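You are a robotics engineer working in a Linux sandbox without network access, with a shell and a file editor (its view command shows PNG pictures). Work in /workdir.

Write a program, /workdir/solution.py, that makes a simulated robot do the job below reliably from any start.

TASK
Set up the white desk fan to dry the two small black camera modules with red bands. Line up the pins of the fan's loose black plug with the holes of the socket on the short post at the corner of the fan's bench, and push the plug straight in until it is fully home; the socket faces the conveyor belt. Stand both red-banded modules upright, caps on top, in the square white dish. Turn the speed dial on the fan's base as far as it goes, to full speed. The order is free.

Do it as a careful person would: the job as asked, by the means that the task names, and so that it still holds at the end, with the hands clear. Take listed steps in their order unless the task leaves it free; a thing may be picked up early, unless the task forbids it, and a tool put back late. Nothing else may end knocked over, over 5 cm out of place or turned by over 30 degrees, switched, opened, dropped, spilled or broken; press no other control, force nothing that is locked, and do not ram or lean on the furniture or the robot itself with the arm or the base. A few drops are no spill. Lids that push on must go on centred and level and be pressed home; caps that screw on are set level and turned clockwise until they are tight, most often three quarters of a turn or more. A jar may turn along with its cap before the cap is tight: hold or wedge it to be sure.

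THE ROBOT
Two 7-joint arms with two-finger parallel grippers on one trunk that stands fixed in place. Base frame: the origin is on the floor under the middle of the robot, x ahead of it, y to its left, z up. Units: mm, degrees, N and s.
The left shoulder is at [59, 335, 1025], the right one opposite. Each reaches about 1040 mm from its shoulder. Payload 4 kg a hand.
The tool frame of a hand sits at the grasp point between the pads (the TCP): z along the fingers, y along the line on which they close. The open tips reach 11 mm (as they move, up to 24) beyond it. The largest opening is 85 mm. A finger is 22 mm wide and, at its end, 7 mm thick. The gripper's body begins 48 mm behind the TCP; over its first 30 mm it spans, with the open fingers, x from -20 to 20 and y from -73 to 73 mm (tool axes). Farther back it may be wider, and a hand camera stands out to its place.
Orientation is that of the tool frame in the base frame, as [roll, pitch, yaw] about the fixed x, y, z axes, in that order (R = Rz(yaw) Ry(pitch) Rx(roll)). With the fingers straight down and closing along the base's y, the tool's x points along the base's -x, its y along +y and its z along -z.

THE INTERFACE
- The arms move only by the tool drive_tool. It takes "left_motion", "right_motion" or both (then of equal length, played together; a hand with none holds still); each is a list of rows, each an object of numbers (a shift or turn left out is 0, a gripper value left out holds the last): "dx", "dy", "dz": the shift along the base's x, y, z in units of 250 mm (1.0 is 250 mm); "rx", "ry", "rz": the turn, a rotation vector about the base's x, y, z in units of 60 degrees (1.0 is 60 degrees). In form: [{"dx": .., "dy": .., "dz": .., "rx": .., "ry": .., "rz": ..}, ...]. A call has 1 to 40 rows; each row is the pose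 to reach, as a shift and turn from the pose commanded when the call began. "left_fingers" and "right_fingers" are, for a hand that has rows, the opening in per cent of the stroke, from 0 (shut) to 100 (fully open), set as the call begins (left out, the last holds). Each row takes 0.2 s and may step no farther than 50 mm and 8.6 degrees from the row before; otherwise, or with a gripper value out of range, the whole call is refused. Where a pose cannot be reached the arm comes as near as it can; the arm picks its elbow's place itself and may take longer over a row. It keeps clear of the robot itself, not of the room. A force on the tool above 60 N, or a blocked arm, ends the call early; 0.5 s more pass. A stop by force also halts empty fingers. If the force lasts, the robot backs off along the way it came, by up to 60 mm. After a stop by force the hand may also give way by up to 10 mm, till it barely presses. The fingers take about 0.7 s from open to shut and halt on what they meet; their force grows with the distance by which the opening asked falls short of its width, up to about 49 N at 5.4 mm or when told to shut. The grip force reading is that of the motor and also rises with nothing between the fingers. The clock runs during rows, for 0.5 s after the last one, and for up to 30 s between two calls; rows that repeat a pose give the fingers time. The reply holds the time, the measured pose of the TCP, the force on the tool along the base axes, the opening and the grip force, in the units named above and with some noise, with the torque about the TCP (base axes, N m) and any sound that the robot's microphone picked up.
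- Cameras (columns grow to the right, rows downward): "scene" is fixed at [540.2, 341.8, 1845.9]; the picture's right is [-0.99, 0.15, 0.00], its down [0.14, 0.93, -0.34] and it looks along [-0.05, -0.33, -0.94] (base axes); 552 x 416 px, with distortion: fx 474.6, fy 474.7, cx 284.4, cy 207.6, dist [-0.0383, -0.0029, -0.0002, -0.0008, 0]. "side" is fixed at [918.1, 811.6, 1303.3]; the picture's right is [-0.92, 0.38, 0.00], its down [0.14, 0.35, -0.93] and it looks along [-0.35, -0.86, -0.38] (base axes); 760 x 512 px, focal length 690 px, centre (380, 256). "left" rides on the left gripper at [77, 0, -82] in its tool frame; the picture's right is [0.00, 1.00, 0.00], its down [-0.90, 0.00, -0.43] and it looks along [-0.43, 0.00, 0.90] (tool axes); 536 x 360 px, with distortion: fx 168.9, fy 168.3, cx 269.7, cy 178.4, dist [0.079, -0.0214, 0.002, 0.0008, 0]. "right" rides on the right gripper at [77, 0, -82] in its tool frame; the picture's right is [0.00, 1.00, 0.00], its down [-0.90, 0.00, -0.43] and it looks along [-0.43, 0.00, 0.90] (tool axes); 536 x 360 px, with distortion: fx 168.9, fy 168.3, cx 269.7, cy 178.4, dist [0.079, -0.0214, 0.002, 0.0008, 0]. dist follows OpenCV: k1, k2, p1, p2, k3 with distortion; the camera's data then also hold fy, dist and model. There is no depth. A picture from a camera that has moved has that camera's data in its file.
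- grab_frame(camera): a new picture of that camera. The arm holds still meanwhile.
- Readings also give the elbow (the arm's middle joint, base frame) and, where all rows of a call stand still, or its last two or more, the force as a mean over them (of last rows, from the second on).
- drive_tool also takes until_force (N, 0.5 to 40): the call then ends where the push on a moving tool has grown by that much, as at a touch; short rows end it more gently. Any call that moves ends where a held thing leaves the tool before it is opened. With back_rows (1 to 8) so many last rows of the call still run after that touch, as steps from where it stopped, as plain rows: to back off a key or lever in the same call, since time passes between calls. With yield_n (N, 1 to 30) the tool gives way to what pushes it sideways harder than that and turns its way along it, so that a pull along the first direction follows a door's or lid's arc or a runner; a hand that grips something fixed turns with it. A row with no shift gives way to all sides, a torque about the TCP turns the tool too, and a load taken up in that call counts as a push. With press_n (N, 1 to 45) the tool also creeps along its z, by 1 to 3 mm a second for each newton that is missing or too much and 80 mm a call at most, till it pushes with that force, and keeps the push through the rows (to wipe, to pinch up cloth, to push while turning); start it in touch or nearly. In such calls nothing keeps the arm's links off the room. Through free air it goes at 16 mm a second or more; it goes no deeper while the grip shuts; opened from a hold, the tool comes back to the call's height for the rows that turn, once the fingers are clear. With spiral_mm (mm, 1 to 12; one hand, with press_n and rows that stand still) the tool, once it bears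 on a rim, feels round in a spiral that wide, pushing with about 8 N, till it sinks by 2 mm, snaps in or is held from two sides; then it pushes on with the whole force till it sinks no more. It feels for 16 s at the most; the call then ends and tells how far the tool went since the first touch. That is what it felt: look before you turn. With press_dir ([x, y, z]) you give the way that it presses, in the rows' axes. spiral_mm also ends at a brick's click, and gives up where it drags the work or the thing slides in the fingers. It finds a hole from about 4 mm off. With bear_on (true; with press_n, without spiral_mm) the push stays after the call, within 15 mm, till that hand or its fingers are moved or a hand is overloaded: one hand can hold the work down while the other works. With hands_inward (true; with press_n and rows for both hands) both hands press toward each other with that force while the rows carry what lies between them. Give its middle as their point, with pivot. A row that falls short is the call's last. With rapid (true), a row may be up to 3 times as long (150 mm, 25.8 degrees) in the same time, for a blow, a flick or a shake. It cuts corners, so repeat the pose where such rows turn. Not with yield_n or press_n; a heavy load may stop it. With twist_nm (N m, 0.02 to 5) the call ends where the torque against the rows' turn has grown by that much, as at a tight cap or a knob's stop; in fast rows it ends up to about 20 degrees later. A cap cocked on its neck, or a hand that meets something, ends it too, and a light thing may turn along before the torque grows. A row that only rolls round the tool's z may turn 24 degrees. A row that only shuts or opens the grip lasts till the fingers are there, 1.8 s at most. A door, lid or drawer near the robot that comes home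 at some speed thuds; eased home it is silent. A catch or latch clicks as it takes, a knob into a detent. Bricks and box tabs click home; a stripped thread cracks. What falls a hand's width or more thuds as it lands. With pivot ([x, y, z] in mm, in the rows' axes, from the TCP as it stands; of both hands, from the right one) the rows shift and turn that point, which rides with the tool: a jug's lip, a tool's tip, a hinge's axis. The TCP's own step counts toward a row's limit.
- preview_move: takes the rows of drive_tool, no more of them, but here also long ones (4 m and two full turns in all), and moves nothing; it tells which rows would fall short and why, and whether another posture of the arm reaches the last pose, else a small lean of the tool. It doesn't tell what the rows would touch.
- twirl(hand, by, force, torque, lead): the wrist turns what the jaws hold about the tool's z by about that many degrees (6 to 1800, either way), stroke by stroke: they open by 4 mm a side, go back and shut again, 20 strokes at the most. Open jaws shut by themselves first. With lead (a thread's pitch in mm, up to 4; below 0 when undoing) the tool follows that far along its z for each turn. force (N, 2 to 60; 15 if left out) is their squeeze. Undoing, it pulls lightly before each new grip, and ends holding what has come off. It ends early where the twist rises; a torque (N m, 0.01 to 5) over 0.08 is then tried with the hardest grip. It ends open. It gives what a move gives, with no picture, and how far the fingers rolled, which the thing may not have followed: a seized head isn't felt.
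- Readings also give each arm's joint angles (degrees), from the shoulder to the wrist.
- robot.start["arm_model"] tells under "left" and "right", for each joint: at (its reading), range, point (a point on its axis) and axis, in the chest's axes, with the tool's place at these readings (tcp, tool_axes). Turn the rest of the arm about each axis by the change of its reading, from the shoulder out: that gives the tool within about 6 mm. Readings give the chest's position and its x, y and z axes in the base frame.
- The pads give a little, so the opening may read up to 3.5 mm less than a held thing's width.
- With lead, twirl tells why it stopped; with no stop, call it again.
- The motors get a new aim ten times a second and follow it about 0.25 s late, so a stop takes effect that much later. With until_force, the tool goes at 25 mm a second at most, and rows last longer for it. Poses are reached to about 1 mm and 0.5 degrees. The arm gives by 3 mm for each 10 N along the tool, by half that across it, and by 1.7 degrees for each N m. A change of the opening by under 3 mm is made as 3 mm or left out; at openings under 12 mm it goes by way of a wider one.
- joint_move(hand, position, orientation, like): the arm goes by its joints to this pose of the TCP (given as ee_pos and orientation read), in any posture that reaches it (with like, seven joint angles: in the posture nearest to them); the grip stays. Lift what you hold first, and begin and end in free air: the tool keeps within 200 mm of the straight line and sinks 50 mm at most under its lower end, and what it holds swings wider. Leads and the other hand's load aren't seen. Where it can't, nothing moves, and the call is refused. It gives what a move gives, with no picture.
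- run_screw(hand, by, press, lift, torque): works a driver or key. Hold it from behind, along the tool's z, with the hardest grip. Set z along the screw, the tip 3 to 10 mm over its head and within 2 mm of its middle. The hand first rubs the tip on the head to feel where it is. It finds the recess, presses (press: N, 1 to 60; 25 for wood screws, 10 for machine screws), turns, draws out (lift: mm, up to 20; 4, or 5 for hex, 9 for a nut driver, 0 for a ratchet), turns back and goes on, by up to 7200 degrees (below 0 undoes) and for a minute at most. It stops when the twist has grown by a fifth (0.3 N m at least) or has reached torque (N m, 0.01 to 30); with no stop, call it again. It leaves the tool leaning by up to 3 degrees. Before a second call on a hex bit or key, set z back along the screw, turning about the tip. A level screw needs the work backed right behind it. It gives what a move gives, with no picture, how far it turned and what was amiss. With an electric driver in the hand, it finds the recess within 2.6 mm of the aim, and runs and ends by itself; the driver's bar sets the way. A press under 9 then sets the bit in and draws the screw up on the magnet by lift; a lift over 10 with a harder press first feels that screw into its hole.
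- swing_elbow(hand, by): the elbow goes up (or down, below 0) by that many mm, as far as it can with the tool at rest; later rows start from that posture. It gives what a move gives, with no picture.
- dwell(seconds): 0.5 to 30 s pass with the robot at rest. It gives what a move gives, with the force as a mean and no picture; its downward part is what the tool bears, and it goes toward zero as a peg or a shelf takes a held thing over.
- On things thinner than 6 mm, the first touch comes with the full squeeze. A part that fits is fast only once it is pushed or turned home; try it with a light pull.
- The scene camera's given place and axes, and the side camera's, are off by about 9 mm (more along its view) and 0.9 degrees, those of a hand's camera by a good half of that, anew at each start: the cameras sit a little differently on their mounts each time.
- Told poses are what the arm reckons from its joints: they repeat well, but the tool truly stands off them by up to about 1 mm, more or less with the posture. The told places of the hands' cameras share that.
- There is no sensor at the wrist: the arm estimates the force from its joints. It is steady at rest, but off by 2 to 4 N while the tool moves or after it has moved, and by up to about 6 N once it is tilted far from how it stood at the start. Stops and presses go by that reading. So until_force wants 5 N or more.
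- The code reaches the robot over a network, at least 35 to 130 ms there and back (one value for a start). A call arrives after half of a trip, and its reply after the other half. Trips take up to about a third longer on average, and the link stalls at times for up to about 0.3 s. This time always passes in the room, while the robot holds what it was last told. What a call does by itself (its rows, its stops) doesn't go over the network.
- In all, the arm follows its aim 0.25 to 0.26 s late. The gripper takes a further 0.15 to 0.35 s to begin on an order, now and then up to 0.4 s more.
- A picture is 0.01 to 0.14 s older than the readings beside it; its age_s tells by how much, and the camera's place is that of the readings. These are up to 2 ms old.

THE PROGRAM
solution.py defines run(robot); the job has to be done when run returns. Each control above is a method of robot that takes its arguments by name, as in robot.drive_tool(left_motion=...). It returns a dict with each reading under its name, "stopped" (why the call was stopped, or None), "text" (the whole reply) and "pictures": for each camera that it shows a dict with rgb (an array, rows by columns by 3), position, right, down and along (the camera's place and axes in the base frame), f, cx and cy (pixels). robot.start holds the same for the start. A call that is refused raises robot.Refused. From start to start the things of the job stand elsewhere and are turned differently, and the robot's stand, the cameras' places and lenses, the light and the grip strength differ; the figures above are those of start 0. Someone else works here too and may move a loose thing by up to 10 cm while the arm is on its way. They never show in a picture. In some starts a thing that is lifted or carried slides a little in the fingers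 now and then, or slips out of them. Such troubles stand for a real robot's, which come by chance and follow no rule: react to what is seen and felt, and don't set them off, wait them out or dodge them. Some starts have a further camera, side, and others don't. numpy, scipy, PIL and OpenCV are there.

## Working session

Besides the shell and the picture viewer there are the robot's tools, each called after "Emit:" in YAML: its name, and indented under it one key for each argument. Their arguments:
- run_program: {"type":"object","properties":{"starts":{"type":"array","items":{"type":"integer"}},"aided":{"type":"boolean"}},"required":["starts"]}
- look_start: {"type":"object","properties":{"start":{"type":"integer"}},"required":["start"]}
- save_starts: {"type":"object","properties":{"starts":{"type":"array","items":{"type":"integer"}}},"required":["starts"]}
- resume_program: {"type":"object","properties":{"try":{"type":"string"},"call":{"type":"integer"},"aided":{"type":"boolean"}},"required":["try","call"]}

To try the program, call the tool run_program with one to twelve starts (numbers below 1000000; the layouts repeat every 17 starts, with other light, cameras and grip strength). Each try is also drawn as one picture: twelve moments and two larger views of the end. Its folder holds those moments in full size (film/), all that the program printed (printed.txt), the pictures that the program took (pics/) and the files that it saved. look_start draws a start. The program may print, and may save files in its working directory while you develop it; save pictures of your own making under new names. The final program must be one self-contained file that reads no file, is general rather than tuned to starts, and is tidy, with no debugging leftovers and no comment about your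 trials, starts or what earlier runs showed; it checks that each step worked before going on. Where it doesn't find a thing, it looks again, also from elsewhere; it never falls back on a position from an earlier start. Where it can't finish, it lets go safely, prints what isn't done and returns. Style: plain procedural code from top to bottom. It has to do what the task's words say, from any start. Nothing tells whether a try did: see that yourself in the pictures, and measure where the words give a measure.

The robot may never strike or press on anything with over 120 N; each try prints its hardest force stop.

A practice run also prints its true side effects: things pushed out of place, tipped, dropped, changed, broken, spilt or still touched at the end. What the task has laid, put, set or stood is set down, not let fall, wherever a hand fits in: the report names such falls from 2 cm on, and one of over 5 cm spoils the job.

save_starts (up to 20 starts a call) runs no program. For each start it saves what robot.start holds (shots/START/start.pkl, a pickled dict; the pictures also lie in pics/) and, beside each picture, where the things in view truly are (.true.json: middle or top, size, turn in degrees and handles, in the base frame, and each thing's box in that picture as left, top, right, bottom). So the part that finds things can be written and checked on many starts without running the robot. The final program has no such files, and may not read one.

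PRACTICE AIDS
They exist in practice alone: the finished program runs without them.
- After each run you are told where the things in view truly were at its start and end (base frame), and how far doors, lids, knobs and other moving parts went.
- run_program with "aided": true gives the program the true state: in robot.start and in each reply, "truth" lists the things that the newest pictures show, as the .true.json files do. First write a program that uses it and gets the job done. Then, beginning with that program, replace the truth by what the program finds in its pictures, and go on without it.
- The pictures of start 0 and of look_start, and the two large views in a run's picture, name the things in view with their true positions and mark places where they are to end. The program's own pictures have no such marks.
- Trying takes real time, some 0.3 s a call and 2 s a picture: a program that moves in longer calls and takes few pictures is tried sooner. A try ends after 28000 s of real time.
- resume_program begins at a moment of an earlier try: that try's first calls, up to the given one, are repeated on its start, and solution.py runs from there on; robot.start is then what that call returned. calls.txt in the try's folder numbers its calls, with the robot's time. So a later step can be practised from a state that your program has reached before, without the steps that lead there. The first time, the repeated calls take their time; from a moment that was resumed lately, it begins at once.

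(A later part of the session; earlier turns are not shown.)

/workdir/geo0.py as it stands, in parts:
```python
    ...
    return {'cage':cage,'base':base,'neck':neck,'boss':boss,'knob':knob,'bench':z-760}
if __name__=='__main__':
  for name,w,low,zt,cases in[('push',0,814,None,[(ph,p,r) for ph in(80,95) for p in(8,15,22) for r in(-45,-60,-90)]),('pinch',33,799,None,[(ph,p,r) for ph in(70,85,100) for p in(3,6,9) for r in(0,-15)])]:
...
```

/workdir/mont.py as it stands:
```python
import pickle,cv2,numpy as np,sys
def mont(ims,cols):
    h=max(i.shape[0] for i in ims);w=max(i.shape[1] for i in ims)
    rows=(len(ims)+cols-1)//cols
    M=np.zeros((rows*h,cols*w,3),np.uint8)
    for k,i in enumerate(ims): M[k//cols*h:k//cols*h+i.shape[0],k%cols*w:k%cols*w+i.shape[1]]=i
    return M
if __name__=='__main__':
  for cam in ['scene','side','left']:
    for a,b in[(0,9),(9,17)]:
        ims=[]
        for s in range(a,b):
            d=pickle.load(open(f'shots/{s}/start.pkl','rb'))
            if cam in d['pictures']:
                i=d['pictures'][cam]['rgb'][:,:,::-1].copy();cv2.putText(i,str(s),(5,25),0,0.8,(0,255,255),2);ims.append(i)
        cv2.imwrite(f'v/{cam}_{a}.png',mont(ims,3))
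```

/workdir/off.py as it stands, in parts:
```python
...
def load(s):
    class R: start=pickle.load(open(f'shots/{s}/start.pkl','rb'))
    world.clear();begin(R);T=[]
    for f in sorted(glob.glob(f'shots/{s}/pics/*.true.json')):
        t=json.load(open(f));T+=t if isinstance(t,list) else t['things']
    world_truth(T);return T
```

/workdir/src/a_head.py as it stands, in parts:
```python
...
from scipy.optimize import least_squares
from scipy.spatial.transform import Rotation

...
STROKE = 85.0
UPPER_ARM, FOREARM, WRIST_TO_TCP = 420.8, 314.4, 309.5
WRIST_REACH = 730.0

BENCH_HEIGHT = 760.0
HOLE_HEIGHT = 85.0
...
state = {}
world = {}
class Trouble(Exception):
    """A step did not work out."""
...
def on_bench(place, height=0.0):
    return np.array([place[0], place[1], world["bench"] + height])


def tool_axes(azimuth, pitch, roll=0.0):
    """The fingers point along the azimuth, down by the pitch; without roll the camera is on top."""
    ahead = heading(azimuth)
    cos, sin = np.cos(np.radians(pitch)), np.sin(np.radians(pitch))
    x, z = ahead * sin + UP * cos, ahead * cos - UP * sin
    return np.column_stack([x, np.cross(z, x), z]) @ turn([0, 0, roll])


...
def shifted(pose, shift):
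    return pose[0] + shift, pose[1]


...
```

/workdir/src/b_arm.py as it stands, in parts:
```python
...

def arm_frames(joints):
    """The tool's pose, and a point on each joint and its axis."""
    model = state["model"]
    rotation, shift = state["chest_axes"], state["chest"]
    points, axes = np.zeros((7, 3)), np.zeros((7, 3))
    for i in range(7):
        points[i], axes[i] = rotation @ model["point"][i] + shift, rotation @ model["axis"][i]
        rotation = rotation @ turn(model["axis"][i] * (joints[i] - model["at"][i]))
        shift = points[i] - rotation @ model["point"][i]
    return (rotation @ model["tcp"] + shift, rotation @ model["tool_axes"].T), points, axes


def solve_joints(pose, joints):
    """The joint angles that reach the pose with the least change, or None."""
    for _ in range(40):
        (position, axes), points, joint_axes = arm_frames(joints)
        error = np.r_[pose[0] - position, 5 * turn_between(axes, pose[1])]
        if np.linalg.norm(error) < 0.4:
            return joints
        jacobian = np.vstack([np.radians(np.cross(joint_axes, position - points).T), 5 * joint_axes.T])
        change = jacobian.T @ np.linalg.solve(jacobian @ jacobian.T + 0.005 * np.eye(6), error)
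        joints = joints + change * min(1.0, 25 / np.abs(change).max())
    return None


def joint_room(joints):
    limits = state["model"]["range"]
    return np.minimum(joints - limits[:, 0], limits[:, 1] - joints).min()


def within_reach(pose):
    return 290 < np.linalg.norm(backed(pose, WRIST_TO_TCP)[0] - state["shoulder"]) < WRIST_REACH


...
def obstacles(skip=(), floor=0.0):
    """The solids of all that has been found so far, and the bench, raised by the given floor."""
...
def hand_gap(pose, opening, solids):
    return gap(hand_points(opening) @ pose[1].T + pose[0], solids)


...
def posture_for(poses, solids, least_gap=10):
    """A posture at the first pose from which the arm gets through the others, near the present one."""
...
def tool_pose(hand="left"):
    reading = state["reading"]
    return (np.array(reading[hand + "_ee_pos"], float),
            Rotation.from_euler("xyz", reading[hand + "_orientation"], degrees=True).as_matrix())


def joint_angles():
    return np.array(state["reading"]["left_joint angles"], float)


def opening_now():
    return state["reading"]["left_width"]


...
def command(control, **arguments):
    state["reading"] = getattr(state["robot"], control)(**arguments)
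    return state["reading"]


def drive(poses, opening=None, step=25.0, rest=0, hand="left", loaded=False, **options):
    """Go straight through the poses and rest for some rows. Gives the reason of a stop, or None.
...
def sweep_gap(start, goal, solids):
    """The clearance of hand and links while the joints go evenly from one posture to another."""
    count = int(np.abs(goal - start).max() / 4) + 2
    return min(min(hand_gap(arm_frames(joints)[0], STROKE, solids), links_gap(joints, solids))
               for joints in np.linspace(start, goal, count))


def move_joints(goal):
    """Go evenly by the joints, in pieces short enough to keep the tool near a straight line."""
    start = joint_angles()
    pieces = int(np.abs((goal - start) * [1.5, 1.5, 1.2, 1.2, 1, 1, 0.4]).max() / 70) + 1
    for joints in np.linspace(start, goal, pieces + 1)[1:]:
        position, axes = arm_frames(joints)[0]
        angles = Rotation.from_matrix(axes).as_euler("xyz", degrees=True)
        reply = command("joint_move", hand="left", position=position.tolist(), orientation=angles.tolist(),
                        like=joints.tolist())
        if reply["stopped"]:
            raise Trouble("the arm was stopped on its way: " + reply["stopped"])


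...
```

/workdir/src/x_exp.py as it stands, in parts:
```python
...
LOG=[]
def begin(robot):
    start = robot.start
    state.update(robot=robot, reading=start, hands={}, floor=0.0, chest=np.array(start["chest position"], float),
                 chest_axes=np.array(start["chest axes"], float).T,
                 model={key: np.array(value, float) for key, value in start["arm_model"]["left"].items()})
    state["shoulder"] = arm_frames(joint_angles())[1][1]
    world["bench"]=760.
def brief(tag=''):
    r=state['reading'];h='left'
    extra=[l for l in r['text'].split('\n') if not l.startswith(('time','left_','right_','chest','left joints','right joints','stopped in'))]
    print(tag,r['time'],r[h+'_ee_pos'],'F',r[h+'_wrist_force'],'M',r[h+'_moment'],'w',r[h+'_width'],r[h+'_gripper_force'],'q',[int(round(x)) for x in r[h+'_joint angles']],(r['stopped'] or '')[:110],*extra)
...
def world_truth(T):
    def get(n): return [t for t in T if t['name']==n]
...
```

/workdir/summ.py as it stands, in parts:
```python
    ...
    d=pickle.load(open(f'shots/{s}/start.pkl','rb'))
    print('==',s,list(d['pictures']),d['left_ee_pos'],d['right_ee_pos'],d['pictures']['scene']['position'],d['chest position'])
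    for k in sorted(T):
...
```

View /workdir/v/c.png

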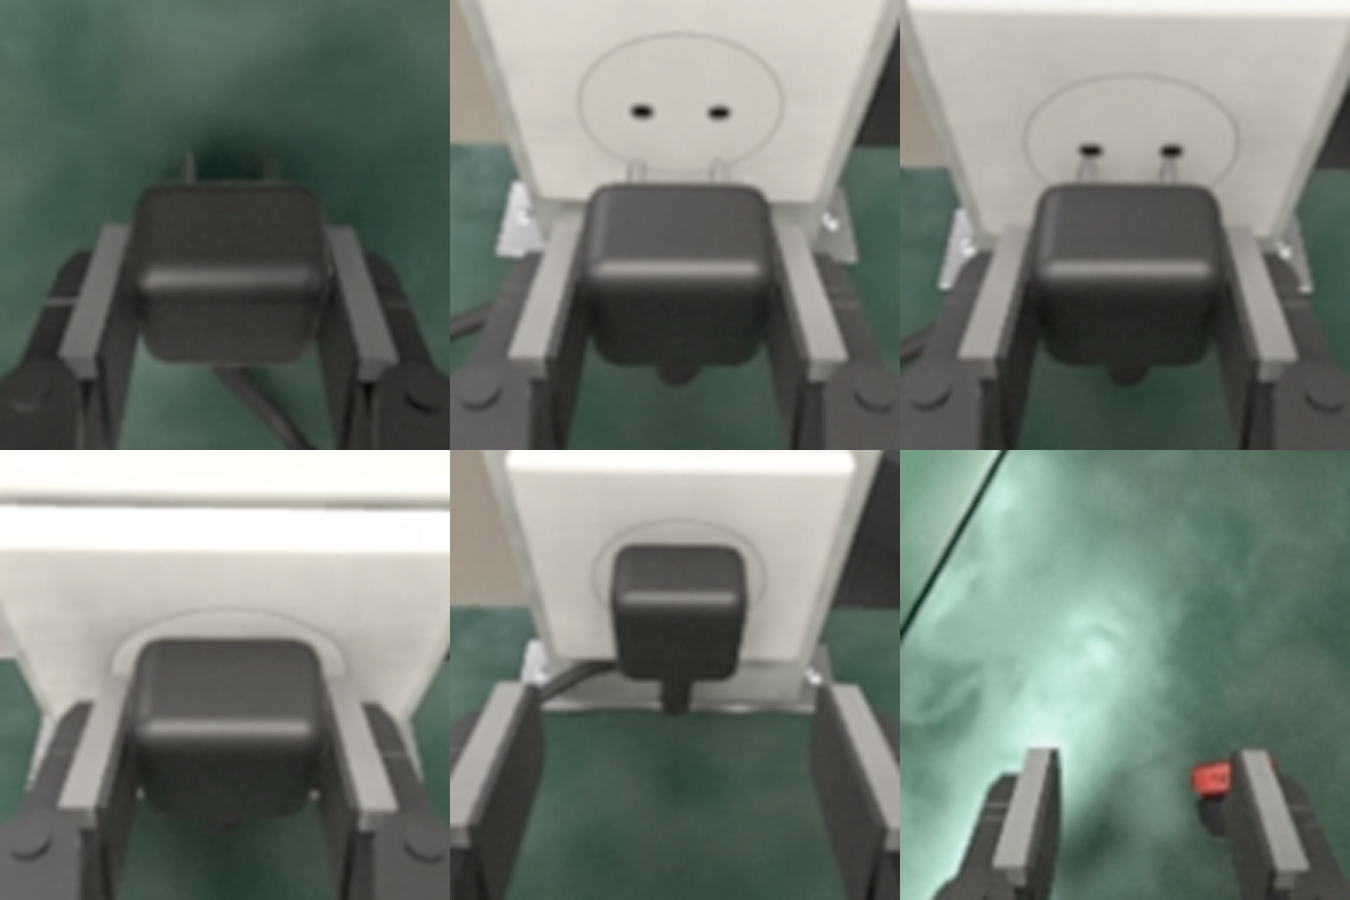

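```bash
cd /workdir && cat t5.py t6.py t1.py | cut -c1-260
```

```text
from vis0 import *
from mont import mont
def balance(pic):
    I=pic['rgb'].astype(np.float32).reshape(-1,3);mx=I.max(1);mn=I.min(1)
    ok=(mx<245)&(mn>0.75*mx)&(I[:,0]>0.88*I[:,1]);v=I[ok];v=v[v[:,1]>np.percentile(v[:,1],85)]
    return np.median(v/v[:,1:2],0)
ims=[]
LL=pickle.load(open('runs/004_start0/log.pkl','rb'))
L={t:r['pictures'][c] for t,c,r in LL}
P=[L['p1'],L['d0'],L['k1']]
for s in range(17):
    p=pickle.load(open(f'shots/{s}/start.pkl','rb'))['pictures']['left']
    T={t['name']:t for t in json.load(open(f'shots/{s}/pics/000_left.true.json'))['things']} if (json:=__import__('json')) else 0
    so=A(T['socket']['centre']);I=cv2.GaussianBlur(p['rgb'].astype(np.float32),(0,0),1)
    g=lambda P:np.round([sample(I[...,c],project(p,A([P])))[0] for c in range(3)]).astype(int)
    print(s,balance(p).round(2),'base',g(so+[200,-130,-65]),'bench',g(so+[130,-60,-85]),'plug',g(T['desk fan plug']['centre']) if 'desk fan plug' in T else '')
    if s in(2,7,8):P.append(p)
for p in P:
    I=p['rgb']/balance(p);d=I[...,1]-I[...,0]
    ims.append(cv2.applyColorMap(np.clip((d+10)*3.5,0,255).astype(np.uint8),cv2.COLORMAP_TURBO))
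cv2.imwrite('v/c.png',mont(ims,3))
from vis1 import *
L={t:r['pictures'][c] for t,c,r in pickle.load(open('runs/004_start0/log.pkl','rb'))}
L.update({t:r['pictures'][c] for t,c,r in pickle.load(open('runs/002_start0/log.pkl','rb'))})
M=A([-0.45,0.69,5.8,-0.45,0.52,-0.56]);gain=A([1.03,1,.94])
def plug(x):
    R=Rot.from_euler('ZXY',x[3:6],degrees=True).as_matrix();w,l,h,r,pl,py,br,bl,bz=x[6:]
    pin=np.vstack([disc(2,0,8),disc(2,-h-pl+1,8),[[0,0,-h-pl]]])
    boss=np.vstack([disc(br,0,12),disc(br,-l-bl,12)])[:,[0,2,1]]+[0,0,bz]
    return [P@R.T+x[:3] for P in[rbox([w,l,h],r),pin+[9.5,py,0],pin+[-9.5,py,0],boss]]
V=[(L[t],maps(L[t],gain)[1]) for t in ['p0','p1','p2','p3','p4','p5','g','h']]
x,c=fit(plug,[519,122,789,-83,24,0,18,20,12,4,19,0,5,12,0],V,M,extra=lambda x:[(x[13]-12)*3]);print('plug',x,c)
ims=[overlay(p,plug(x),M) for p,m in V[:6]]
def mod(x):
    r1,h1,r2,h2,r3,h3=x[2:];return [np.vstack([disc(r,a),disc(r,b)])+[x[0],x[1],760] for r,a,b in[(r1,0,h1),(r2,0,h2),(r3,0,h3)]]
V=[(L[t],maps(L[t],gain)[1]) for t in ['p1','g','f','e','i','m0']]
for m in([672,177],[580,226]):
  W=[v for v in V if (lambda u:15<u[0]<520 and 15<u[1]<240 or 230<u[0]<310 and 15<u[1]<305)(project(v[0],m+[770],M))]
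  x,c=fit(mod,m+[12.5,7,12,19,9,22],W,M,extra=lambda x:(x[2:]-[12.5,7,12,19,9,22])*0.5);print('mod',x,c,len(W))
  ims+=[overlay(p,mod(x),M,50) for p,m in W[:2]]
def dial(x):
    R=rotv([0,0,np.radians(x[2])]);r1,r2,h,bl,bw,bh,z0=x[3:]
    return [P@R.T+[x[0],x[1],0] for P in [np.vstack([disc(r1,z0),disc(r2,h)]),rbox([bl,bw,8],1)+[0,0,bh-8]]]
V=[]
for t in['k0','k1','k2','m','l']:
    I,a=maps(L[t],gain);g=I[...,1];w=cv2.dilate(cv2.GaussianBlur(g,(0,0),1),np.ones((15,15)))
    V.append((L[t],a*np.clip((0.8-g/w)/0.25+0.5,0,1)))
x,c=fit(dial,[704.6,-97.8,20,15.5,15,812,16,3.5,823,796],V,M);print('dial',x,c)
ims+=[overlay(p,dial(x),M,70,gamma=1) for p,m in V[1:4]]
def dish(x):
    R=rotv([0,0,np.radians(x[2])]);w,w0,h,r=x[3:]
    q=lambda w,z:np.vstack([(A([w-r,w-r,0])+disc(r,z,24)[:7])*[i,j,1] for i in(-1,1) for j in(-1,1)])
    return [np.vstack([q(w0,760),q(w,h)])@R.T+[x[0],x[1],0]]
V=[(L[t],maps(L[t],gain)[1]) for t in ['d0','d1','l']]
x,c=fit(dish,[857,65,74,60,60,795,5],V,M);print('dish',x,c)
ims+=[overlay(p,dish(x),M,160,gamma=1) for p,m in V]
def base(x): return [np.vstack([disc(x[2],760+x[4],48),disc(x[2],760+x[3],48)])+[x[0],x[1],0]]
V=[(L[t],maps(L[t],gain)[1]*(L[t]['rgb'][...,1]>120)) for t in ['d','l','i','p1']]
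x,c=fit(base,[639,-122,108,12,2],V,M,extra=lambda x:[(x[4]-2)*10]);print('base',x,c)
ims+=[overlay(p,base(x),M,200,gamma=1) for p,m in V[:2]]
cv2.imwrite('v/c.png',mont(ims,6))
from vis0 import *
LL=pickle.load(open('runs/002_start0/log.pkl','rb'))
L={t:r['pictures'][c] for t,c,r in LL}
def holes(x,sp=9.5):
    a=np.radians(x[3]);e=A([-np.sin(a),np.cos(a),0]);return A([x[:3]-sp*e,x[:3]+sp*e])
def ring(x,r,n=48):
    a=np.radians(x[3]);e=A([-np.sin(a),np.cos(a),0]);t=np.arange(n)*2*np.pi/n
    return x[:3]+np.multiply.outer(r,np.outer(np.cos(t),e)+np.outer(np.sin(t),[0,0,1]))
x0=A([395,42,845,45.]);obs=[]
for t in 'a c d f i j k l'.split():
    D=dots(L[t]);uv=project(L[t],holes(x0))
    best=min(((np.linalg.norm(D[i,:2]+D[j,:2]-uv.sum(0))/2+5*np.linalg.norm(D[j,:2]-D[i,:2]-uv[1]+uv[0]),i,j) for i in range(len(D)) for j in range(len(D)) if i!=j))
    obs.append((L[t],D[list(best[1:]),:2]));print(t,np.round(obs[-1][1]-uv,1).ravel(),D[best[1],2])
def res(v,R=None):
    r=[(project(p,holes(v[:4],v[10]),v[4:10])-o).ravel()/0.3 for p,o in obs]
    if R:
        for (p,o),(uv) in zip(obs,R):
            c,d=rays(p,uv,v[4:10]);a=np.radians(v[3]);n=A([np.cos(a),np.sin(a),0])
            P=c+d*((v[:3]-c)@n/(d@n))[:,None];r.append((np.linalg.norm(P-v[:3],axis=1)-v[11])/1.0)
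    return np.concatenate(r+[v[4:7]/4,v[7:10]/0.5,[(v[11]-26)/5]])
s=least_squares(res,np.r_[x0,np.zeros(6),9.5,26]);np.set_printoptions(precision=2,suppress=True,linewidth=170)
print(s.x,np.sqrt(np.diag(np.linalg.inv(s.jac.T@s.jac))));print(s.fun*0.3)
v=s.x;R=[]
for p,o in obs:
    g=p['rgb'].astype(float).mean(2);rr=np.arange(21,31,0.1);uv=project(p,ring(v[:4],rr),v[4:10]);I=sample(cv2.GaussianBlur(g,(0,0),0.5),uv)
    k=np.argmin(I[15:-15]-(I[:-30]+I[30:])/2,0)+15;R.append(uv[k,np.arange(48)]);print(np.median(rr[k]),rr[k].std())
s=least_squares(res,v,args=(R,),loss='soft_l1');print(s.x,np.sqrt(np.diag(np.linalg.inv(s.jac.T@s.jac))));print(s.fun[:32]*0.3)
for t,c,r in LL: 
    if c=='left':print(t,r['pictures'][c]['age_s'],end=' ')
```

```bash
cd /workdir && cat > src/d_views.py <<'E'
# ---------------------------------------------------------------- taking views

def view_pose(target, azimuth, elevation, distance, roll):
    """The tool pose that has the target in the middle of the hand camera's picture."""
    offset, along = state["camera"]
    axes = tool_axes(azimuth, elevation - CAMERA_TILT, roll)
    return target - axes @ (offset + distance * along), axes


def look_at(target, azimuth, elevation, distance, roll=0.0):
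    """A view of the target from as near the wanted direction as the arm can get, or None."""
    solids = obstacles(floor=state["floor"])
    changes = itertools.product((0, -15, 15, -30, 30, -50, 50), (0, 12, -12, 24), (0, 35, 80))
    for swing, lift, back in sorted(changes, key=lambda change: np.abs(change) @ [1, 1.3, 0.5]):
        pose = view_pose(target, azimuth + swing, elevation + lift, distance + back, roll)
        if within_reach(pose) and hand_gap(pose, STROKE, solids) > 15:
            joints = posture_for([pose], solids, 20)
            route = None if joints is None else route_to(joints)
            if route is not None:
                go(route)
                return take_view()
    return None


def look_round(target, wishes):
    return [view for view in (look_at(target, *wish) for wish in wishes) if view is not None]


E
python - <<'E'
s=open('/workdir/src/b_arm.py').read()
a=s.index('def move_joints(')
s=s[:a]+'''def route_to(goal):
    """Postures that take the empty hand to the goal, directly or farther from the work; None if all are blocked."""
    solids, start = obstacles(floor=state["floor"]), joint_angles()
    needed = min(25, sweep_gap(start, start, solids) - 2, sweep_gap(goal, goal, solids) - 2)
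    shifts = [(-20, 25, 60), (-50, 70, 120), (-60, 170, 80), (-100, 160, 220), (-120, 280, 160), (-150, 200, 330)]
    for parts, shift in itertools.product(([], [0.5], [0, 1], [0, 0.5, 1]), shifts):
        stations = [start + part * (goal - start) for part in parts]
        route = [solve_joints(shifted(arm_frames(joints)[0], shift), joints) for joints in stations] + [goal]
        if all(joints is not None and joint_room(joints) > 1 for joints in route) and all(
                sweep_gap(a, b, solids) >= needed for a, b in zip([start] + route, route)):
            return route
    return None


def go(route):
    """Go evenly by the joints, in pieces short enough to keep the tool near a straight line."""
    for goal in route:
        start = joint_angles()
        pieces = int(np.abs((goal - start) * [1.5, 1.5, 1.2, 1.2, 1, 1, 0.4]).max() / 70) + 1
        for joints in np.linspace(start, goal, pieces + 1)[1:]:
            position, axes = arm_frames(joints)[0]
            angles = Rotation.from_matrix(axes).as_euler("xyz", degrees=True)
            if command("joint_move", hand="left", position=position.tolist(), orientation=angles.tolist(),
                       like=joints.tolist())["stopped"]:
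                raise Trouble("the arm was stopped on its way")


'''
open('/workdir/src/b_arm.py','w').write(s)
s=open('/workdir/src/a_head.py').read()
s=s.replace('WRIST_REACH = 730.0\n','WRIST_REACH = 730.0\nCAMERA_TILT = 25.5\n')
open('/workdir/src/a_head.py','w').write(s)
s=open('/workdir/src/x_exp.py').read()
s=s.replace('''    world["bench"]=760.
''','''    world["bench"]=760.
    pic=start['pictures']['left'];p,R=tool_pose();state['camera']=((np.array(pic['position'])-p)@R,np.array(pic['along'])@R)
def travel(q): go(route_to(q))
''')
open('/workdir/src/x_exp.py','w').write(s)
E
cat > e_data.py <<'E'
TAG=['']
def take_view():
    r=state['robot'].grab_frame(camera='left');LOG.append((TAG[0],r['pictures']['left'],{k:v for k,v in state['reading'].items() if k not in('pictures','text','truth','arm_model')},r.get('truth')));return 1
def run(robot):
    begin(robot);T=robot.start['truth'];T=T if isinstance(T,list) else T['things'];world_truth(T);state['floor']=55
    drive([(np.array([260,-380,1200.]),tool_pose('right')[1])],hand='right',step=45)
    def group(tag,target,wishes):
        TAG[0]=tag;n=len(look_round(target,wishes))
        if n<len(wishes):print(tag,n,'of',len(wishes))
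    TAG[0]='first';take_view()
    group('survey',on_bench(world['fan']+[0,200]),[(-25,65,400),(-95,55,400)])
    h=world['socket'][0]
    group('socket',h,[(240,50,230),(255,35,150,35),(225,30,140,0),(210,45,160,-40),(230,62,130,0),(262,50,135,-30)])
    state['floor']=10
    group('plug',world['plug'][0],[(-110,60,160),(-10,80,150),(-45,45,170)])
    group('module0',world['modules'][0][0],[(-80,55,160),(-10,65,150)])
    group('dish',on_bench(world['dish'],20),[(-30,65,240),(-65,50,240)])
    group('dial',on_bench(world['dial'],50),[(-95,30,170),(-70,28,170)])
    pickle.dump((robot.start,LOG),open('log.pkl','wb'))
E
cat > fake.py <<'E'
import pickle,json,glob,sys,time,numpy as np
class Fake:
    class Refused(Exception):pass
    def __init__(s,n,G):
        s.start=pickle.load(open(f'/workdir/shots/{n}/start.pkl','rb'));s.G=G;T=[]
        for f in sorted(glob.glob(f'/workdir/shots/{n}/pics/*.true.json')):T+=json.load(open(f))['things']
        s.start['truth']=T;s.q=np.array(s.start['left_joint angles']);s.w=85.;s.n=0;s.travel=0
    def reply(s):
        G=s.G;p,R=G['arm_frames'](s.q)[0];r=dict(s.start);s.n+=1
        r.update({'left_ee_pos':p,'left_orientation':G['Rotation'].from_matrix(R).as_euler('xyz',degrees=True),'left_joint angles':s.q,'left_width':s.w,'stopped':None,'text':''});return r
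    def joint_move(s,hand,position,orientation,like): s.travel+=np.abs(s.q-like).max();s.q=np.array(like);return s.reply()
    def drive_tool(s,left_motion=(),left_fingers=None,**k):
        G=s.G;p,R=G['arm_frames'](s.q)[0]
        if left_fingers is not None:s.w=left_fingers*.85
        for r in left_motion:
            q=G['solve_joints']((p+250*np.array([r['dx'],r['dy'],r['dz']]),G['turn'](60*np.array([r['rx'],r['ry'],r['rz']]))@R),s.q);assert q is not None;s.q=q
        return s.reply()
    def grab_frame(s,camera): return s.start
if __name__=='__main__':
    for n in map(int,sys.argv[1:]):
        G={};exec(open('/workdir/solution.py').read(),G);F=Fake(n,G);t=time.time();G['run'](F);print(n,'calls',F.n,'joint travel',round(F.travel),'cpu',round(time.time()-t,1))
E
cat src/a_head.py src/b_arm.py src/d_views.py src/x_exp.py e_data.py > solution.py; cd v && python ../fake.py $(seq 0 16); rm -f log.pkl
```

```text
0 calls 30 joint travel 1104 cpu 2.6
1 calls 33 joint travel 1164 cpu 2.8
2 calls 32 joint travel 1164 cpu 3.1
3 calls 33 joint travel 1150 cpu 2.6
4 calls 32 joint travel 1246 cpu 3.2
5 calls 31 joint travel 1139 cpu 2.4
6 calls 35 joint travel 1297 cpu 3.1
7 calls 29 joint travel 1166 cpu 3.0
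8 calls 32 joint travel 1281 cpu 3.2
9 calls 34 joint travel 1162 cpu 3.2
10 calls 33 joint travel 1342 cpu 3.6
11 calls 32 joint travel 1163 cpu 3.2
12 calls 34 joint travel 1257 cpu 3.8
13 calls 30 joint travel 1189 cpu 2.5
14 calls 32 joint travel 1159 cpu 3.2
15 calls 29 joint travel 1161 cpu 2.5
16 calls 33 joint travel 1309 cpu 3.6
```

Emit:
run_program:
  starts: [17,19,21,23,24,27,29,30,32]
  aided: true

```text
start 17: the program ran to its end; ended at 83 s after 48 calls; force stops 0; side effects: none; picture: runs/012_start17/film.png
truly, at the start (base frame, mm): desk fan plug middle [523.0, 122.0, 780.0], turned -83.0 degrees; socket middle [387.0, 34.0, 845.0], turned 135.0 degrees; red-banded reject module middle [672.0, 177.0, 770.0], turned 135.0 degrees; weighing dish top [857.0, 65.0, 763.0], turned 74.0 degrees; red-banded reject module middle [580.0, 226.0, 770.0], turned 135.0 degrees; desk fan speed dial middle [705.0, -98.0, 807.0], turned to 0.0 degrees (shut 0.0, open 120.0); desk fan vanes middle [678.0, -108.0, 1025.0], turned to -0.0 degrees (shut 0.0, open 180.0); desk fan middle [639.0, -122.0, 959.0], turned 110.0 degrees; desk fan cord middle [507.0, 46.0, 774.0]
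truly, at the end (base frame, mm): desk fan plug middle [523.0, 122.0, 780.0], turned -83.0 degrees; socket middle [387.0, 34.0, 845.0], turned 135.0 degrees; red-banded reject module middle [672.0, 177.0, 770.0], turned 135.0 degrees; weighing dish top [857.0, 65.0, 763.0], turned 74.0 degrees; red-banded reject module middle [580.0, 226.0, 770.0], turned 135.0 degrees; desk fan speed dial middle [705.0, -98.0, 807.0], turned to 0.0 degrees (shut 0.0, open 120.0); desk fan middle [639.0, -122.0, 959.0], turned 110.0 degrees; desk fan cord middle [507.0, 46.0, 774.0]; weighing dish middle [857.0, 65.0, 780.0], turned 74.0 degrees; round cap middle [672.0, 177.0, 777.0], turned 135.0 degrees; desk fan vanes middle [678.0, -108.0, 1025.0], turned to -0.0 degrees (shut 0.0, open 180.0); round cap middle [580.0, 226.0, 777.0], turned 135.0 degrees
truly, parts that move: desk fan speed dial turns from 0 (shut) to 120 (open) degrees: 0 at the start, 0 to 0 on the way, 0 at the end; desk fan vanes turns from 0 (shut) to 180 (open) degrees: -0 at the start, -0 to -0 on the way, -0 at the end

start 19: the program ran to its end; ended at 85 s after 50 calls; force stops 0; side effects: none; picture: runs/012_start19/film.png
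truly, at the start (base frame, mm): desk fan plug middle [567.0, 129.0, 781.0], turned -47.0 degrees; socket middle [423.0, -1.0, 845.0], turned 135.0 degrees; red-banded reject module middle [707.0, 141.0, 770.0], turned 135.0 degrees; weighing dish top [855.0, 32.0, 763.0], turned 0.0 degrees; red-banded reject module middle [615.0, 191.0, 770.0], turned 135.0 degrees; desk fan speed dial middle [740.0, -133.0, 807.0], turned to 0.0 degrees (shut 0.0, open 120.0); desk fan vanes middle [713.0, -143.0, 1025.0], turned to -0.0 degrees (shut 0.0, open 180.0); desk fan middle [674.0, -157.0, 959.0], turned 110.0 degrees; desk fan cord middle [550.0, 13.0, 779.0]
truly, at the end (base frame, mm): desk fan plug middle [567.0, 129.0, 781.0], turned -47.0 degrees; socket middle [423.0, -1.0, 845.0], turned 135.0 degrees; red-banded reject module middle [707.0, 141.0, 770.0], turned 135.0 degrees; weighing dish top [855.0, 32.0, 763.0], turned 0.0 degrees; red-banded reject module middle [615.0, 191.0, 770.0], turned 135.0 degrees; desk fan speed dial middle [740.0, -133.0, 807.0], turned to 0.0 degrees (shut 0.0, open 120.0); desk fan middle [674.0, -157.0, 959.0], turned 110.0 degrees; weighing dish middle [855.0, 32.0, 780.0], turned 0.0 degrees; desk fan cord middle [550.0, 13.0, 779.0]; round cap middle [707.0, 141.0, 777.0], turned 135.0 degrees; desk fan vanes middle [713.0, -143.0, 1025.0], turned to -0.0 degrees (shut 0.0, open 180.0); round cap middle [615.0, 191.0, 777.0], turned 135.0 degrees
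truly, parts that move: desk fan speed dial turns from 0 (shut) to 120 (open) degrees: 0 at the start, 0 to 0 on the way, 0 at the end; desk fan vanes turns from 0 (shut) to 180 (open) degrees: -0 at the start, -0 to -0 on the way, -0 at the end

start 21: the program ran to its end; ended at 91 s after 50 calls; force stops 0; side effects: none; picture: runs/012_start21/film.png
truly, at the start (base frame, mm): desk fan plug middle [724.0, 90.0, 778.0], turned -159.0 degrees; socket middle [352.0, -1.0, 845.0], turned 135.0 degrees; red-banded reject module middle [636.0, 141.0, 770.0], turned 135.0 degrees; weighing dish top [882.0, -59.0, 763.0], turned -152.0 degrees; red-banded reject module middle [544.0, 191.0, 770.0], turned 135.0 degrees; desk fan speed dial middle [669.0, -133.0, 807.0], turned to 0.0 degrees (shut 0.0, open 120.0); desk fan vanes middle [643.0, -143.0, 1025.0], turned to -0.0 degrees (shut 0.0, open 180.0); desk fan middle [604.0, -157.0, 959.0], turned 110.0 degrees
truly, at the end (base frame, mm): desk fan plug middle [724.0, 90.0, 778.0], turned -159.0 degrees; socket middle [352.0, -1.0, 845.0], turned 135.0 degrees; red-banded reject module middle [636.0, 141.0, 770.0], turned 135.0 degrees; weighing dish top [882.0, -59.0, 763.0], turned -152.0 degrees; red-banded reject module middle [544.0, 191.0, 770.0], turned 135.0 degrees; desk fan speed dial middle [669.0, -133.0, 807.0], turned to 0.0 degrees (shut 0.0, open 120.0); desk fan middle [604.0, -157.0, 959.0], turned 110.0 degrees; desk fan cord middle [628.0, 44.0, 768.0]; round cap middle [636.0, 141.0, 777.0], turned 135.0 degrees; desk fan vanes middle [643.0, -143.0, 1025.0], turned to -0.0 degrees (shut 0.0, open 180.0); weighing dish middle [882.0, -59.0, 780.0], turned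 -152.0 degrees; round cap middle [544.0, 191.0, 777.0], turned 135.0 degrees
truly, parts that move: desk fan speed dial turns from 0 (shut) to 120 (open) degrees: 0 at the start, 0 to 0 on the way, 0 at the end; desk fan vanes turns from 0 (shut) to 180 (open) degrees: -0 at the start, -0 to -0 on the way, -0 at the end; belt speed dial turns from 0 (shut) to 180 (open) degrees: 0 at the start, 0 to 0 on the way, 0 at the end

start 23: the program ran to its end; ended at 97 s after 53 calls; force stops 0; side effects: none; picture: runs/012_start23/film.png
truly, at the start (base frame, mm): desk fan plug middle [482.0, 138.0, 781.0], turned 82.0 degrees; socket middle [352.0, -1.0, 845.0], turned 135.0 degrees; red-banded reject module middle [636.0, 141.0, 770.0], turned 135.0 degrees; weighing dish top [907.0, -106.0, 763.0], turned -119.0 degrees; red-banded reject module middle [544.0, 191.0, 770.0], turned 135.0 degrees; desk fan speed dial middle [669.0, -133.0, 807.0], turned to 0.0 degrees (shut 0.0, open 120.0); desk fan vanes middle [643.0, -143.0, 1025.0], turned to -0.0 degrees (shut 0.0, open 180.0); round cap middle [544.0, 191.0, 777.0], turned 135.0 degrees; desk fan cord middle [540.0, 37.0, 769.0]; round cap middle [636.0, 141.0, 777.0], turned 135.0 degrees; desk fan middle [604.0, -157.0, 959.0], turned 110.0 degrees
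truly, at the end (base frame, mm): desk fan plug middle [482.0, 138.0, 781.0], turned 82.0 degrees; socket middle [352.0, -1.0, 845.0], turned 135.0 degrees; red-banded reject module middle [636.0, 141.0, 770.0], turned 135.0 degrees; weighing dish top [907.0, -106.0, 763.0], turned -119.0 degrees; red-banded reject module middle [544.0, 191.0, 770.0], turned 135.0 degrees; desk fan speed dial middle [669.0, -133.0, 807.0], turned to 0.0 degrees (shut 0.0, open 120.0); desk fan middle [604.0, -157.0, 959.0], turned 110.0 degrees; desk fan cord middle [540.0, 37.0, 769.0]; round cap middle [636.0, 141.0, 777.0], turned 135.0 degrees; desk fan vanes middle [643.0, -143.0, 1025.0], turned to -0.0 degrees (shut 0.0, open 180.0); weighing dish middle [907.0, -106.0, 780.0], turned -119.0 degrees; round cap middle [544.0, 191.0, 777.0], turned 135.0 degrees
truly, parts that move: desk fan speed dial turns from 0 (shut) to 120 (open) degrees: 0 at the start, 0 to 0 on the way, 0 at the end; desk fan vanes turns from 0 (shut) to 180 (open) degrees: -0 at the start, -0 to -0 on the way, -0 at the end

start 24: the program ran to its end; ended at 86 s after 47 calls; force stops 0; side effects: none; picture: runs/012_start24/film.png
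truly, at the start (base frame, mm): desk fan plug middle [709.0, 100.0, 780.0], turned 68.0 degrees; socket middle [387.0, 34.0, 845.0], turned 135.0 degrees; red-banded reject module middle [672.0, 177.0, 770.0], turned 135.0 degrees; weighing dish top [990.0, -17.0, 763.0], turned 115.0 degrees; red-banded reject module middle [580.0, 226.0, 770.0], turned 135.0 degrees; desk fan speed dial middle [705.0, -98.0, 807.0], turned to 0.0 degrees (shut 0.0, open 120.0); desk fan vanes middle [678.0, -108.0, 1025.0], turned to -0.0 degrees (shut 0.0, open 180.0); desk fan middle [639.0, -122.0, 959.0], turned 110.0 degrees
truly, at the end (base frame, mm): desk fan plug middle [709.0, 100.0, 780.0], turned 68.0 degrees; socket middle [387.0, 34.0, 845.0], turned 135.0 degrees; red-banded reject module middle [672.0, 177.0, 770.0], turned 135.0 degrees; weighing dish top [990.0, -17.0, 763.0], turned 115.0 degrees; red-banded reject module middle [580.0, 226.0, 770.0], turned 135.0 degrees; desk fan speed dial middle [705.0, -98.0, 807.0], turned to 0.0 degrees (shut 0.0, open 120.0); desk fan cord middle [669.0, 29.0, 767.0]; desk fan middle [639.0, -122.0, 959.0], turned 110.0 degrees; round cap middle [672.0, 177.0, 777.0], turned 135.0 degrees; desk fan vanes middle [678.0, -108.0, 1025.0], turned to -0.0 degrees (shut 0.0, open 180.0); round cap middle [580.0, 226.0, 777.0], turned 135.0 degrees; weighing dish middle [990.0, -17.0, 780.0], turned 115.0 degrees
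truly, parts that move: desk fan speed dial turns from 0 (shut) to 120 (open) degrees: 0 at the start, 0 to 0 on the way, 0 at the end; desk fan vanes turns from 0 (shut) to 180 (open) degrees: -0 at the start, -0 to -0 on the way, -0 at the end

start 27: the program ran to its end; ended at 98 s after 51 calls; force stops 0; side effects: none; picture: runs/012_start27/film.png
truly, at the start (base frame, mm): desk fan plug middle [667.0, 71.0, 781.0], turned 24.0 degrees; socket middle [352.0, -1.0, 845.0], turned 135.0 degrees; red-banded reject module middle [636.0, 141.0, 770.0], turned 135.0 degrees; weighing dish top [907.0, -66.0, 763.0], turned -155.0 degrees; red-banded reject module middle [544.0, 191.0, 770.0], turned 135.0 degrees; desk fan speed dial middle [669.0, -133.0, 807.0], turned to 0.0 degrees (shut 0.0, open 120.0); desk fan vanes middle [643.0, -143.0, 1025.0], turned to -0.0 degrees (shut 0.0, open 180.0); desk fan middle [604.0, -157.0, 959.0], turned 110.0 degrees; round cap middle [544.0, 191.0, 777.0], turned 135.0 degrees; round cap middle [636.0, 141.0, 777.0], turned 135.0 degrees; desk fan cord middle [602.0, -8.0, 767.0]
truly, at the end (base frame, mm): desk fan plug middle [667.0, 71.0, 781.0], turned 24.0 degrees; socket middle [352.0, -1.0, 845.0], turned 135.0 degrees; red-banded reject module middle [636.0, 141.0, 770.0], turned 135.0 degrees; weighing dish top [907.0, -66.0, 763.0], turned -155.0 degrees; red-banded reject module middle [544.0, 191.0, 770.0], turned 135.0 degrees; desk fan speed dial middle [669.0, -133.0, 807.0], turned to 0.0 degrees (shut 0.0, open 120.0); desk fan cord middle [602.0, -8.0, 767.0]; desk fan middle [604.0, -157.0, 959.0], turned 110.0 degrees; round cap middle [636.0, 141.0, 777.0], turned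 135.0 degrees; desk fan vanes middle [643.0, -143.0, 1025.0], turned to -0.0 degrees (shut 0.0, open 180.0); weighing dish middle [907.0, -66.0, 780.0], turned -155.0 degrees; round cap middle [544.0, 191.0, 777.0], turned 135.0 degrees
truly, parts that move: desk fan speed dial turns from 0 (shut) to 120 (open) degrees: 0 at the start, 0 to 0 on the way, 0 at the end; desk fan vanes turns from 0 (shut) to 180 (open) degrees: -0 at the start, -0 to -0 on the way, -0 at the end

start 29: the program ran to its end; ended at 97 s after 52 calls; force stops 0; side effects: none; picture: runs/012_start29/film.png
truly, at the start (base frame, mm): desk fan plug middle [429.0, -18.0, 781.0], turned 166.0 degrees; socket middle [352.0, -1.0, 845.0], turned 135.0 degrees; red-banded reject module middle [636.0, 141.0, 770.0], turned 135.0 degrees; weighing dish top [878.0, -26.0, 763.0], turned 143.0 degrees; red-banded reject module middle [544.0, 191.0, 770.0], turned 135.0 degrees; desk fan speed dial middle [669.0, -133.0, 807.0], turned to 0.0 degrees (shut 0.0, open 120.0); desk fan vanes middle [643.0, -143.0, 1025.0], turned to -0.0 degrees (shut 0.0, open 180.0); desk fan middle [604.0, -157.0, 959.0], turned 110.0 degrees; round cap middle [544.0, 191.0, 777.0], turned 135.0 degrees; desk fan cord middle [498.0, 22.0, 771.0]; round cap middle [636.0, 141.0, 777.0], turned 135.0 degrees
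truly, at the end (base frame, mm): desk fan plug middle [429.0, -18.0, 781.0], turned 166.0 degrees; socket middle [352.0, -1.0, 845.0], turned 135.0 degrees; red-banded reject module middle [636.0, 141.0, 770.0], turned 135.0 degrees; weighing dish top [878.0, -26.0, 763.0], turned 143.0 degrees; red-banded reject module middle [544.0, 191.0, 770.0], turned 135.0 degrees; desk fan speed dial middle [669.0, -133.0, 807.0], turned to 0.0 degrees (shut 0.0, open 120.0); desk fan middle [604.0, -157.0, 959.0], turned 110.0 degrees; desk fan cord middle [498.0, 22.0, 771.0]; desk fan vanes middle [643.0, -143.0, 1025.0], turned to -0.0 degrees (shut 0.0, open 180.0); round cap middle [636.0, 141.0, 777.0], turned 135.0 degrees; weighing dish middle [878.0, -26.0, 780.0], turned 143.0 degrees; round cap middle [544.0, 191.0, 777.0], turned 135.0 degrees
truly, parts that move: desk fan speed dial turns from 0 (shut) to 120 (open) degrees: 0 at the start, 0 to 0 on the way, 0 at the end; desk fan vanes turns from 0 (shut) to 180 (open) degrees: -0 at the start, -0 to -0 on the way, -0 at the end

start 30: the program ran to its end; ended at 85 s after 48 calls; force stops 0; side effects: none; picture: runs/012_start30/film.png
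truly, at the start (base frame, mm): desk fan plug middle [487.0, 166.0, 781.0], turned 70.0 degrees; socket middle [387.0, 34.0, 845.0], turned 135.0 degrees; red-banded reject module middle [672.0, 177.0, 770.0], turned 135.0 degrees; weighing dish top [999.0, -39.0, 763.0], turned 121.0 degrees; red-banded reject module middle [580.0, 226.0, 770.0], turned 135.0 degrees; desk fan speed dial middle [705.0, -98.0, 807.0], turned to 0.0 degrees (shut 0.0, open 120.0); desk fan vanes middle [678.0, -108.0, 1025.0], turned to -0.0 degrees (shut 0.0, open 180.0); desk fan middle [639.0, -122.0, 959.0], turned 110.0 degrees; round cap middle [580.0, 226.0, 777.0], turned 135.0 degrees; desk fan cord middle [547.0, 73.0, 788.0]
truly, at the end (base frame, mm): desk fan plug middle [487.0, 166.0, 781.0], turned 70.0 degrees; socket middle [387.0, 34.0, 845.0], turned 135.0 degrees; red-banded reject module middle [672.0, 177.0, 770.0], turned 135.0 degrees; weighing dish top [999.0, -39.0, 763.0], turned 121.0 degrees; red-banded reject module middle [580.0, 226.0, 770.0], turned 135.0 degrees; desk fan speed dial middle [705.0, -98.0, 807.0], turned to 0.0 degrees (shut 0.0, open 120.0); desk fan middle [639.0, -122.0, 959.0], turned 110.0 degrees; desk fan cord middle [547.0, 73.0, 788.0]; desk fan vanes middle [678.0, -108.0, 1025.0], turned to -0.0 degrees (shut 0.0, open 180.0); round cap middle [672.0, 177.0, 777.0], turned 135.0 degrees; round cap middle [580.0, 226.0, 777.0], turned 135.0 degrees; weighing dish middle [999.0, -39.0, 780.0], turned 121.0 degrees
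truly, parts that move: desk fan speed dial turns from 0 (shut) to 120 (open) degrees: 0 at the start, 0 to 0 on the way, 0 at the end; desk fan vanes turns from 0 (shut) to 180 (open) degrees: -0 at the start, -0 to -0 on the way, -0 at the end

start 32: the program ran to its end; ended at 86 s after 48 calls; force stops 0; side effects: none; picture: runs/012_start32/film.png
truly, at the start (base frame, mm): desk fan plug middle [465.0, 22.0, 781.0], turned -76.0 degrees; socket middle [423.0, -72.0, 845.0], turned 135.0 degrees; red-banded reject module middle [707.0, 71.0, 770.0], turned 135.0 degrees; weighing dish top [829.0, 52.0, 763.0], turned -36.0 degrees; red-banded reject module middle [615.0, 120.0, 770.0], turned 135.0 degrees; desk fan speed dial middle [740.0, -204.0, 807.0], turned to 0.0 degrees (shut 0.0, open 120.0); desk fan vanes middle [713.0, -214.0, 1025.0], turned to -0.0 degrees (shut 0.0, open 180.0); desk fan middle [674.0, -228.0, 959.0], turned 110.0 degrees; round cap middle [615.0, 120.0, 777.0], turned 135.0 degrees; desk fan cord middle [525.0, -63.0, 780.0]
truly, at the end (base frame, mm): desk fan plug middle [465.0, 22.0, 781.0], turned -76.0 degrees; socket middle [423.0, -72.0, 845.0], turned 135.0 degrees; red-banded reject module middle [707.0, 71.0, 770.0], turned 135.0 degrees; weighing dish top [829.0, 52.0, 763.0], turned -36.0 degrees; red-banded reject module middle [615.0, 120.0, 770.0], turned 135.0 degrees; desk fan speed dial middle [740.0, -204.0, 807.0], turned to 0.0 degrees (shut 0.0, open 120.0); desk fan middle [674.0, -228.0, 959.0], turned 110.0 degrees; desk fan cord middle [525.0, -63.0, 780.0]; round cap middle [707.0, 71.0, 777.0], turned 135.0 degrees; desk fan vanes middle [713.0, -214.0, 1025.0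], turned to -0.0 degrees (shut 0.0, open 180.0); weighing dish middle [829.0, 52.0, 780.0], turned -36.0 degrees; round cap middle [615.0, 120.0, 777.0], turned 135.0 degrees
truly, parts that move: desk fan speed dial turns from 0 (shut) to 120 (open) degrees: 0 at the start, 0 to 0 on the way, 0 at the end; desk fan vanes turns from 0 (shut) to 180 (open) degrees: -0 at the start, -0 to -0 on the way, -0 at the end; belt speed dial turns from 0 (shut) to 180 (open) degrees: 0 at the start, 0 to 0 on the way, 0 at the end
```

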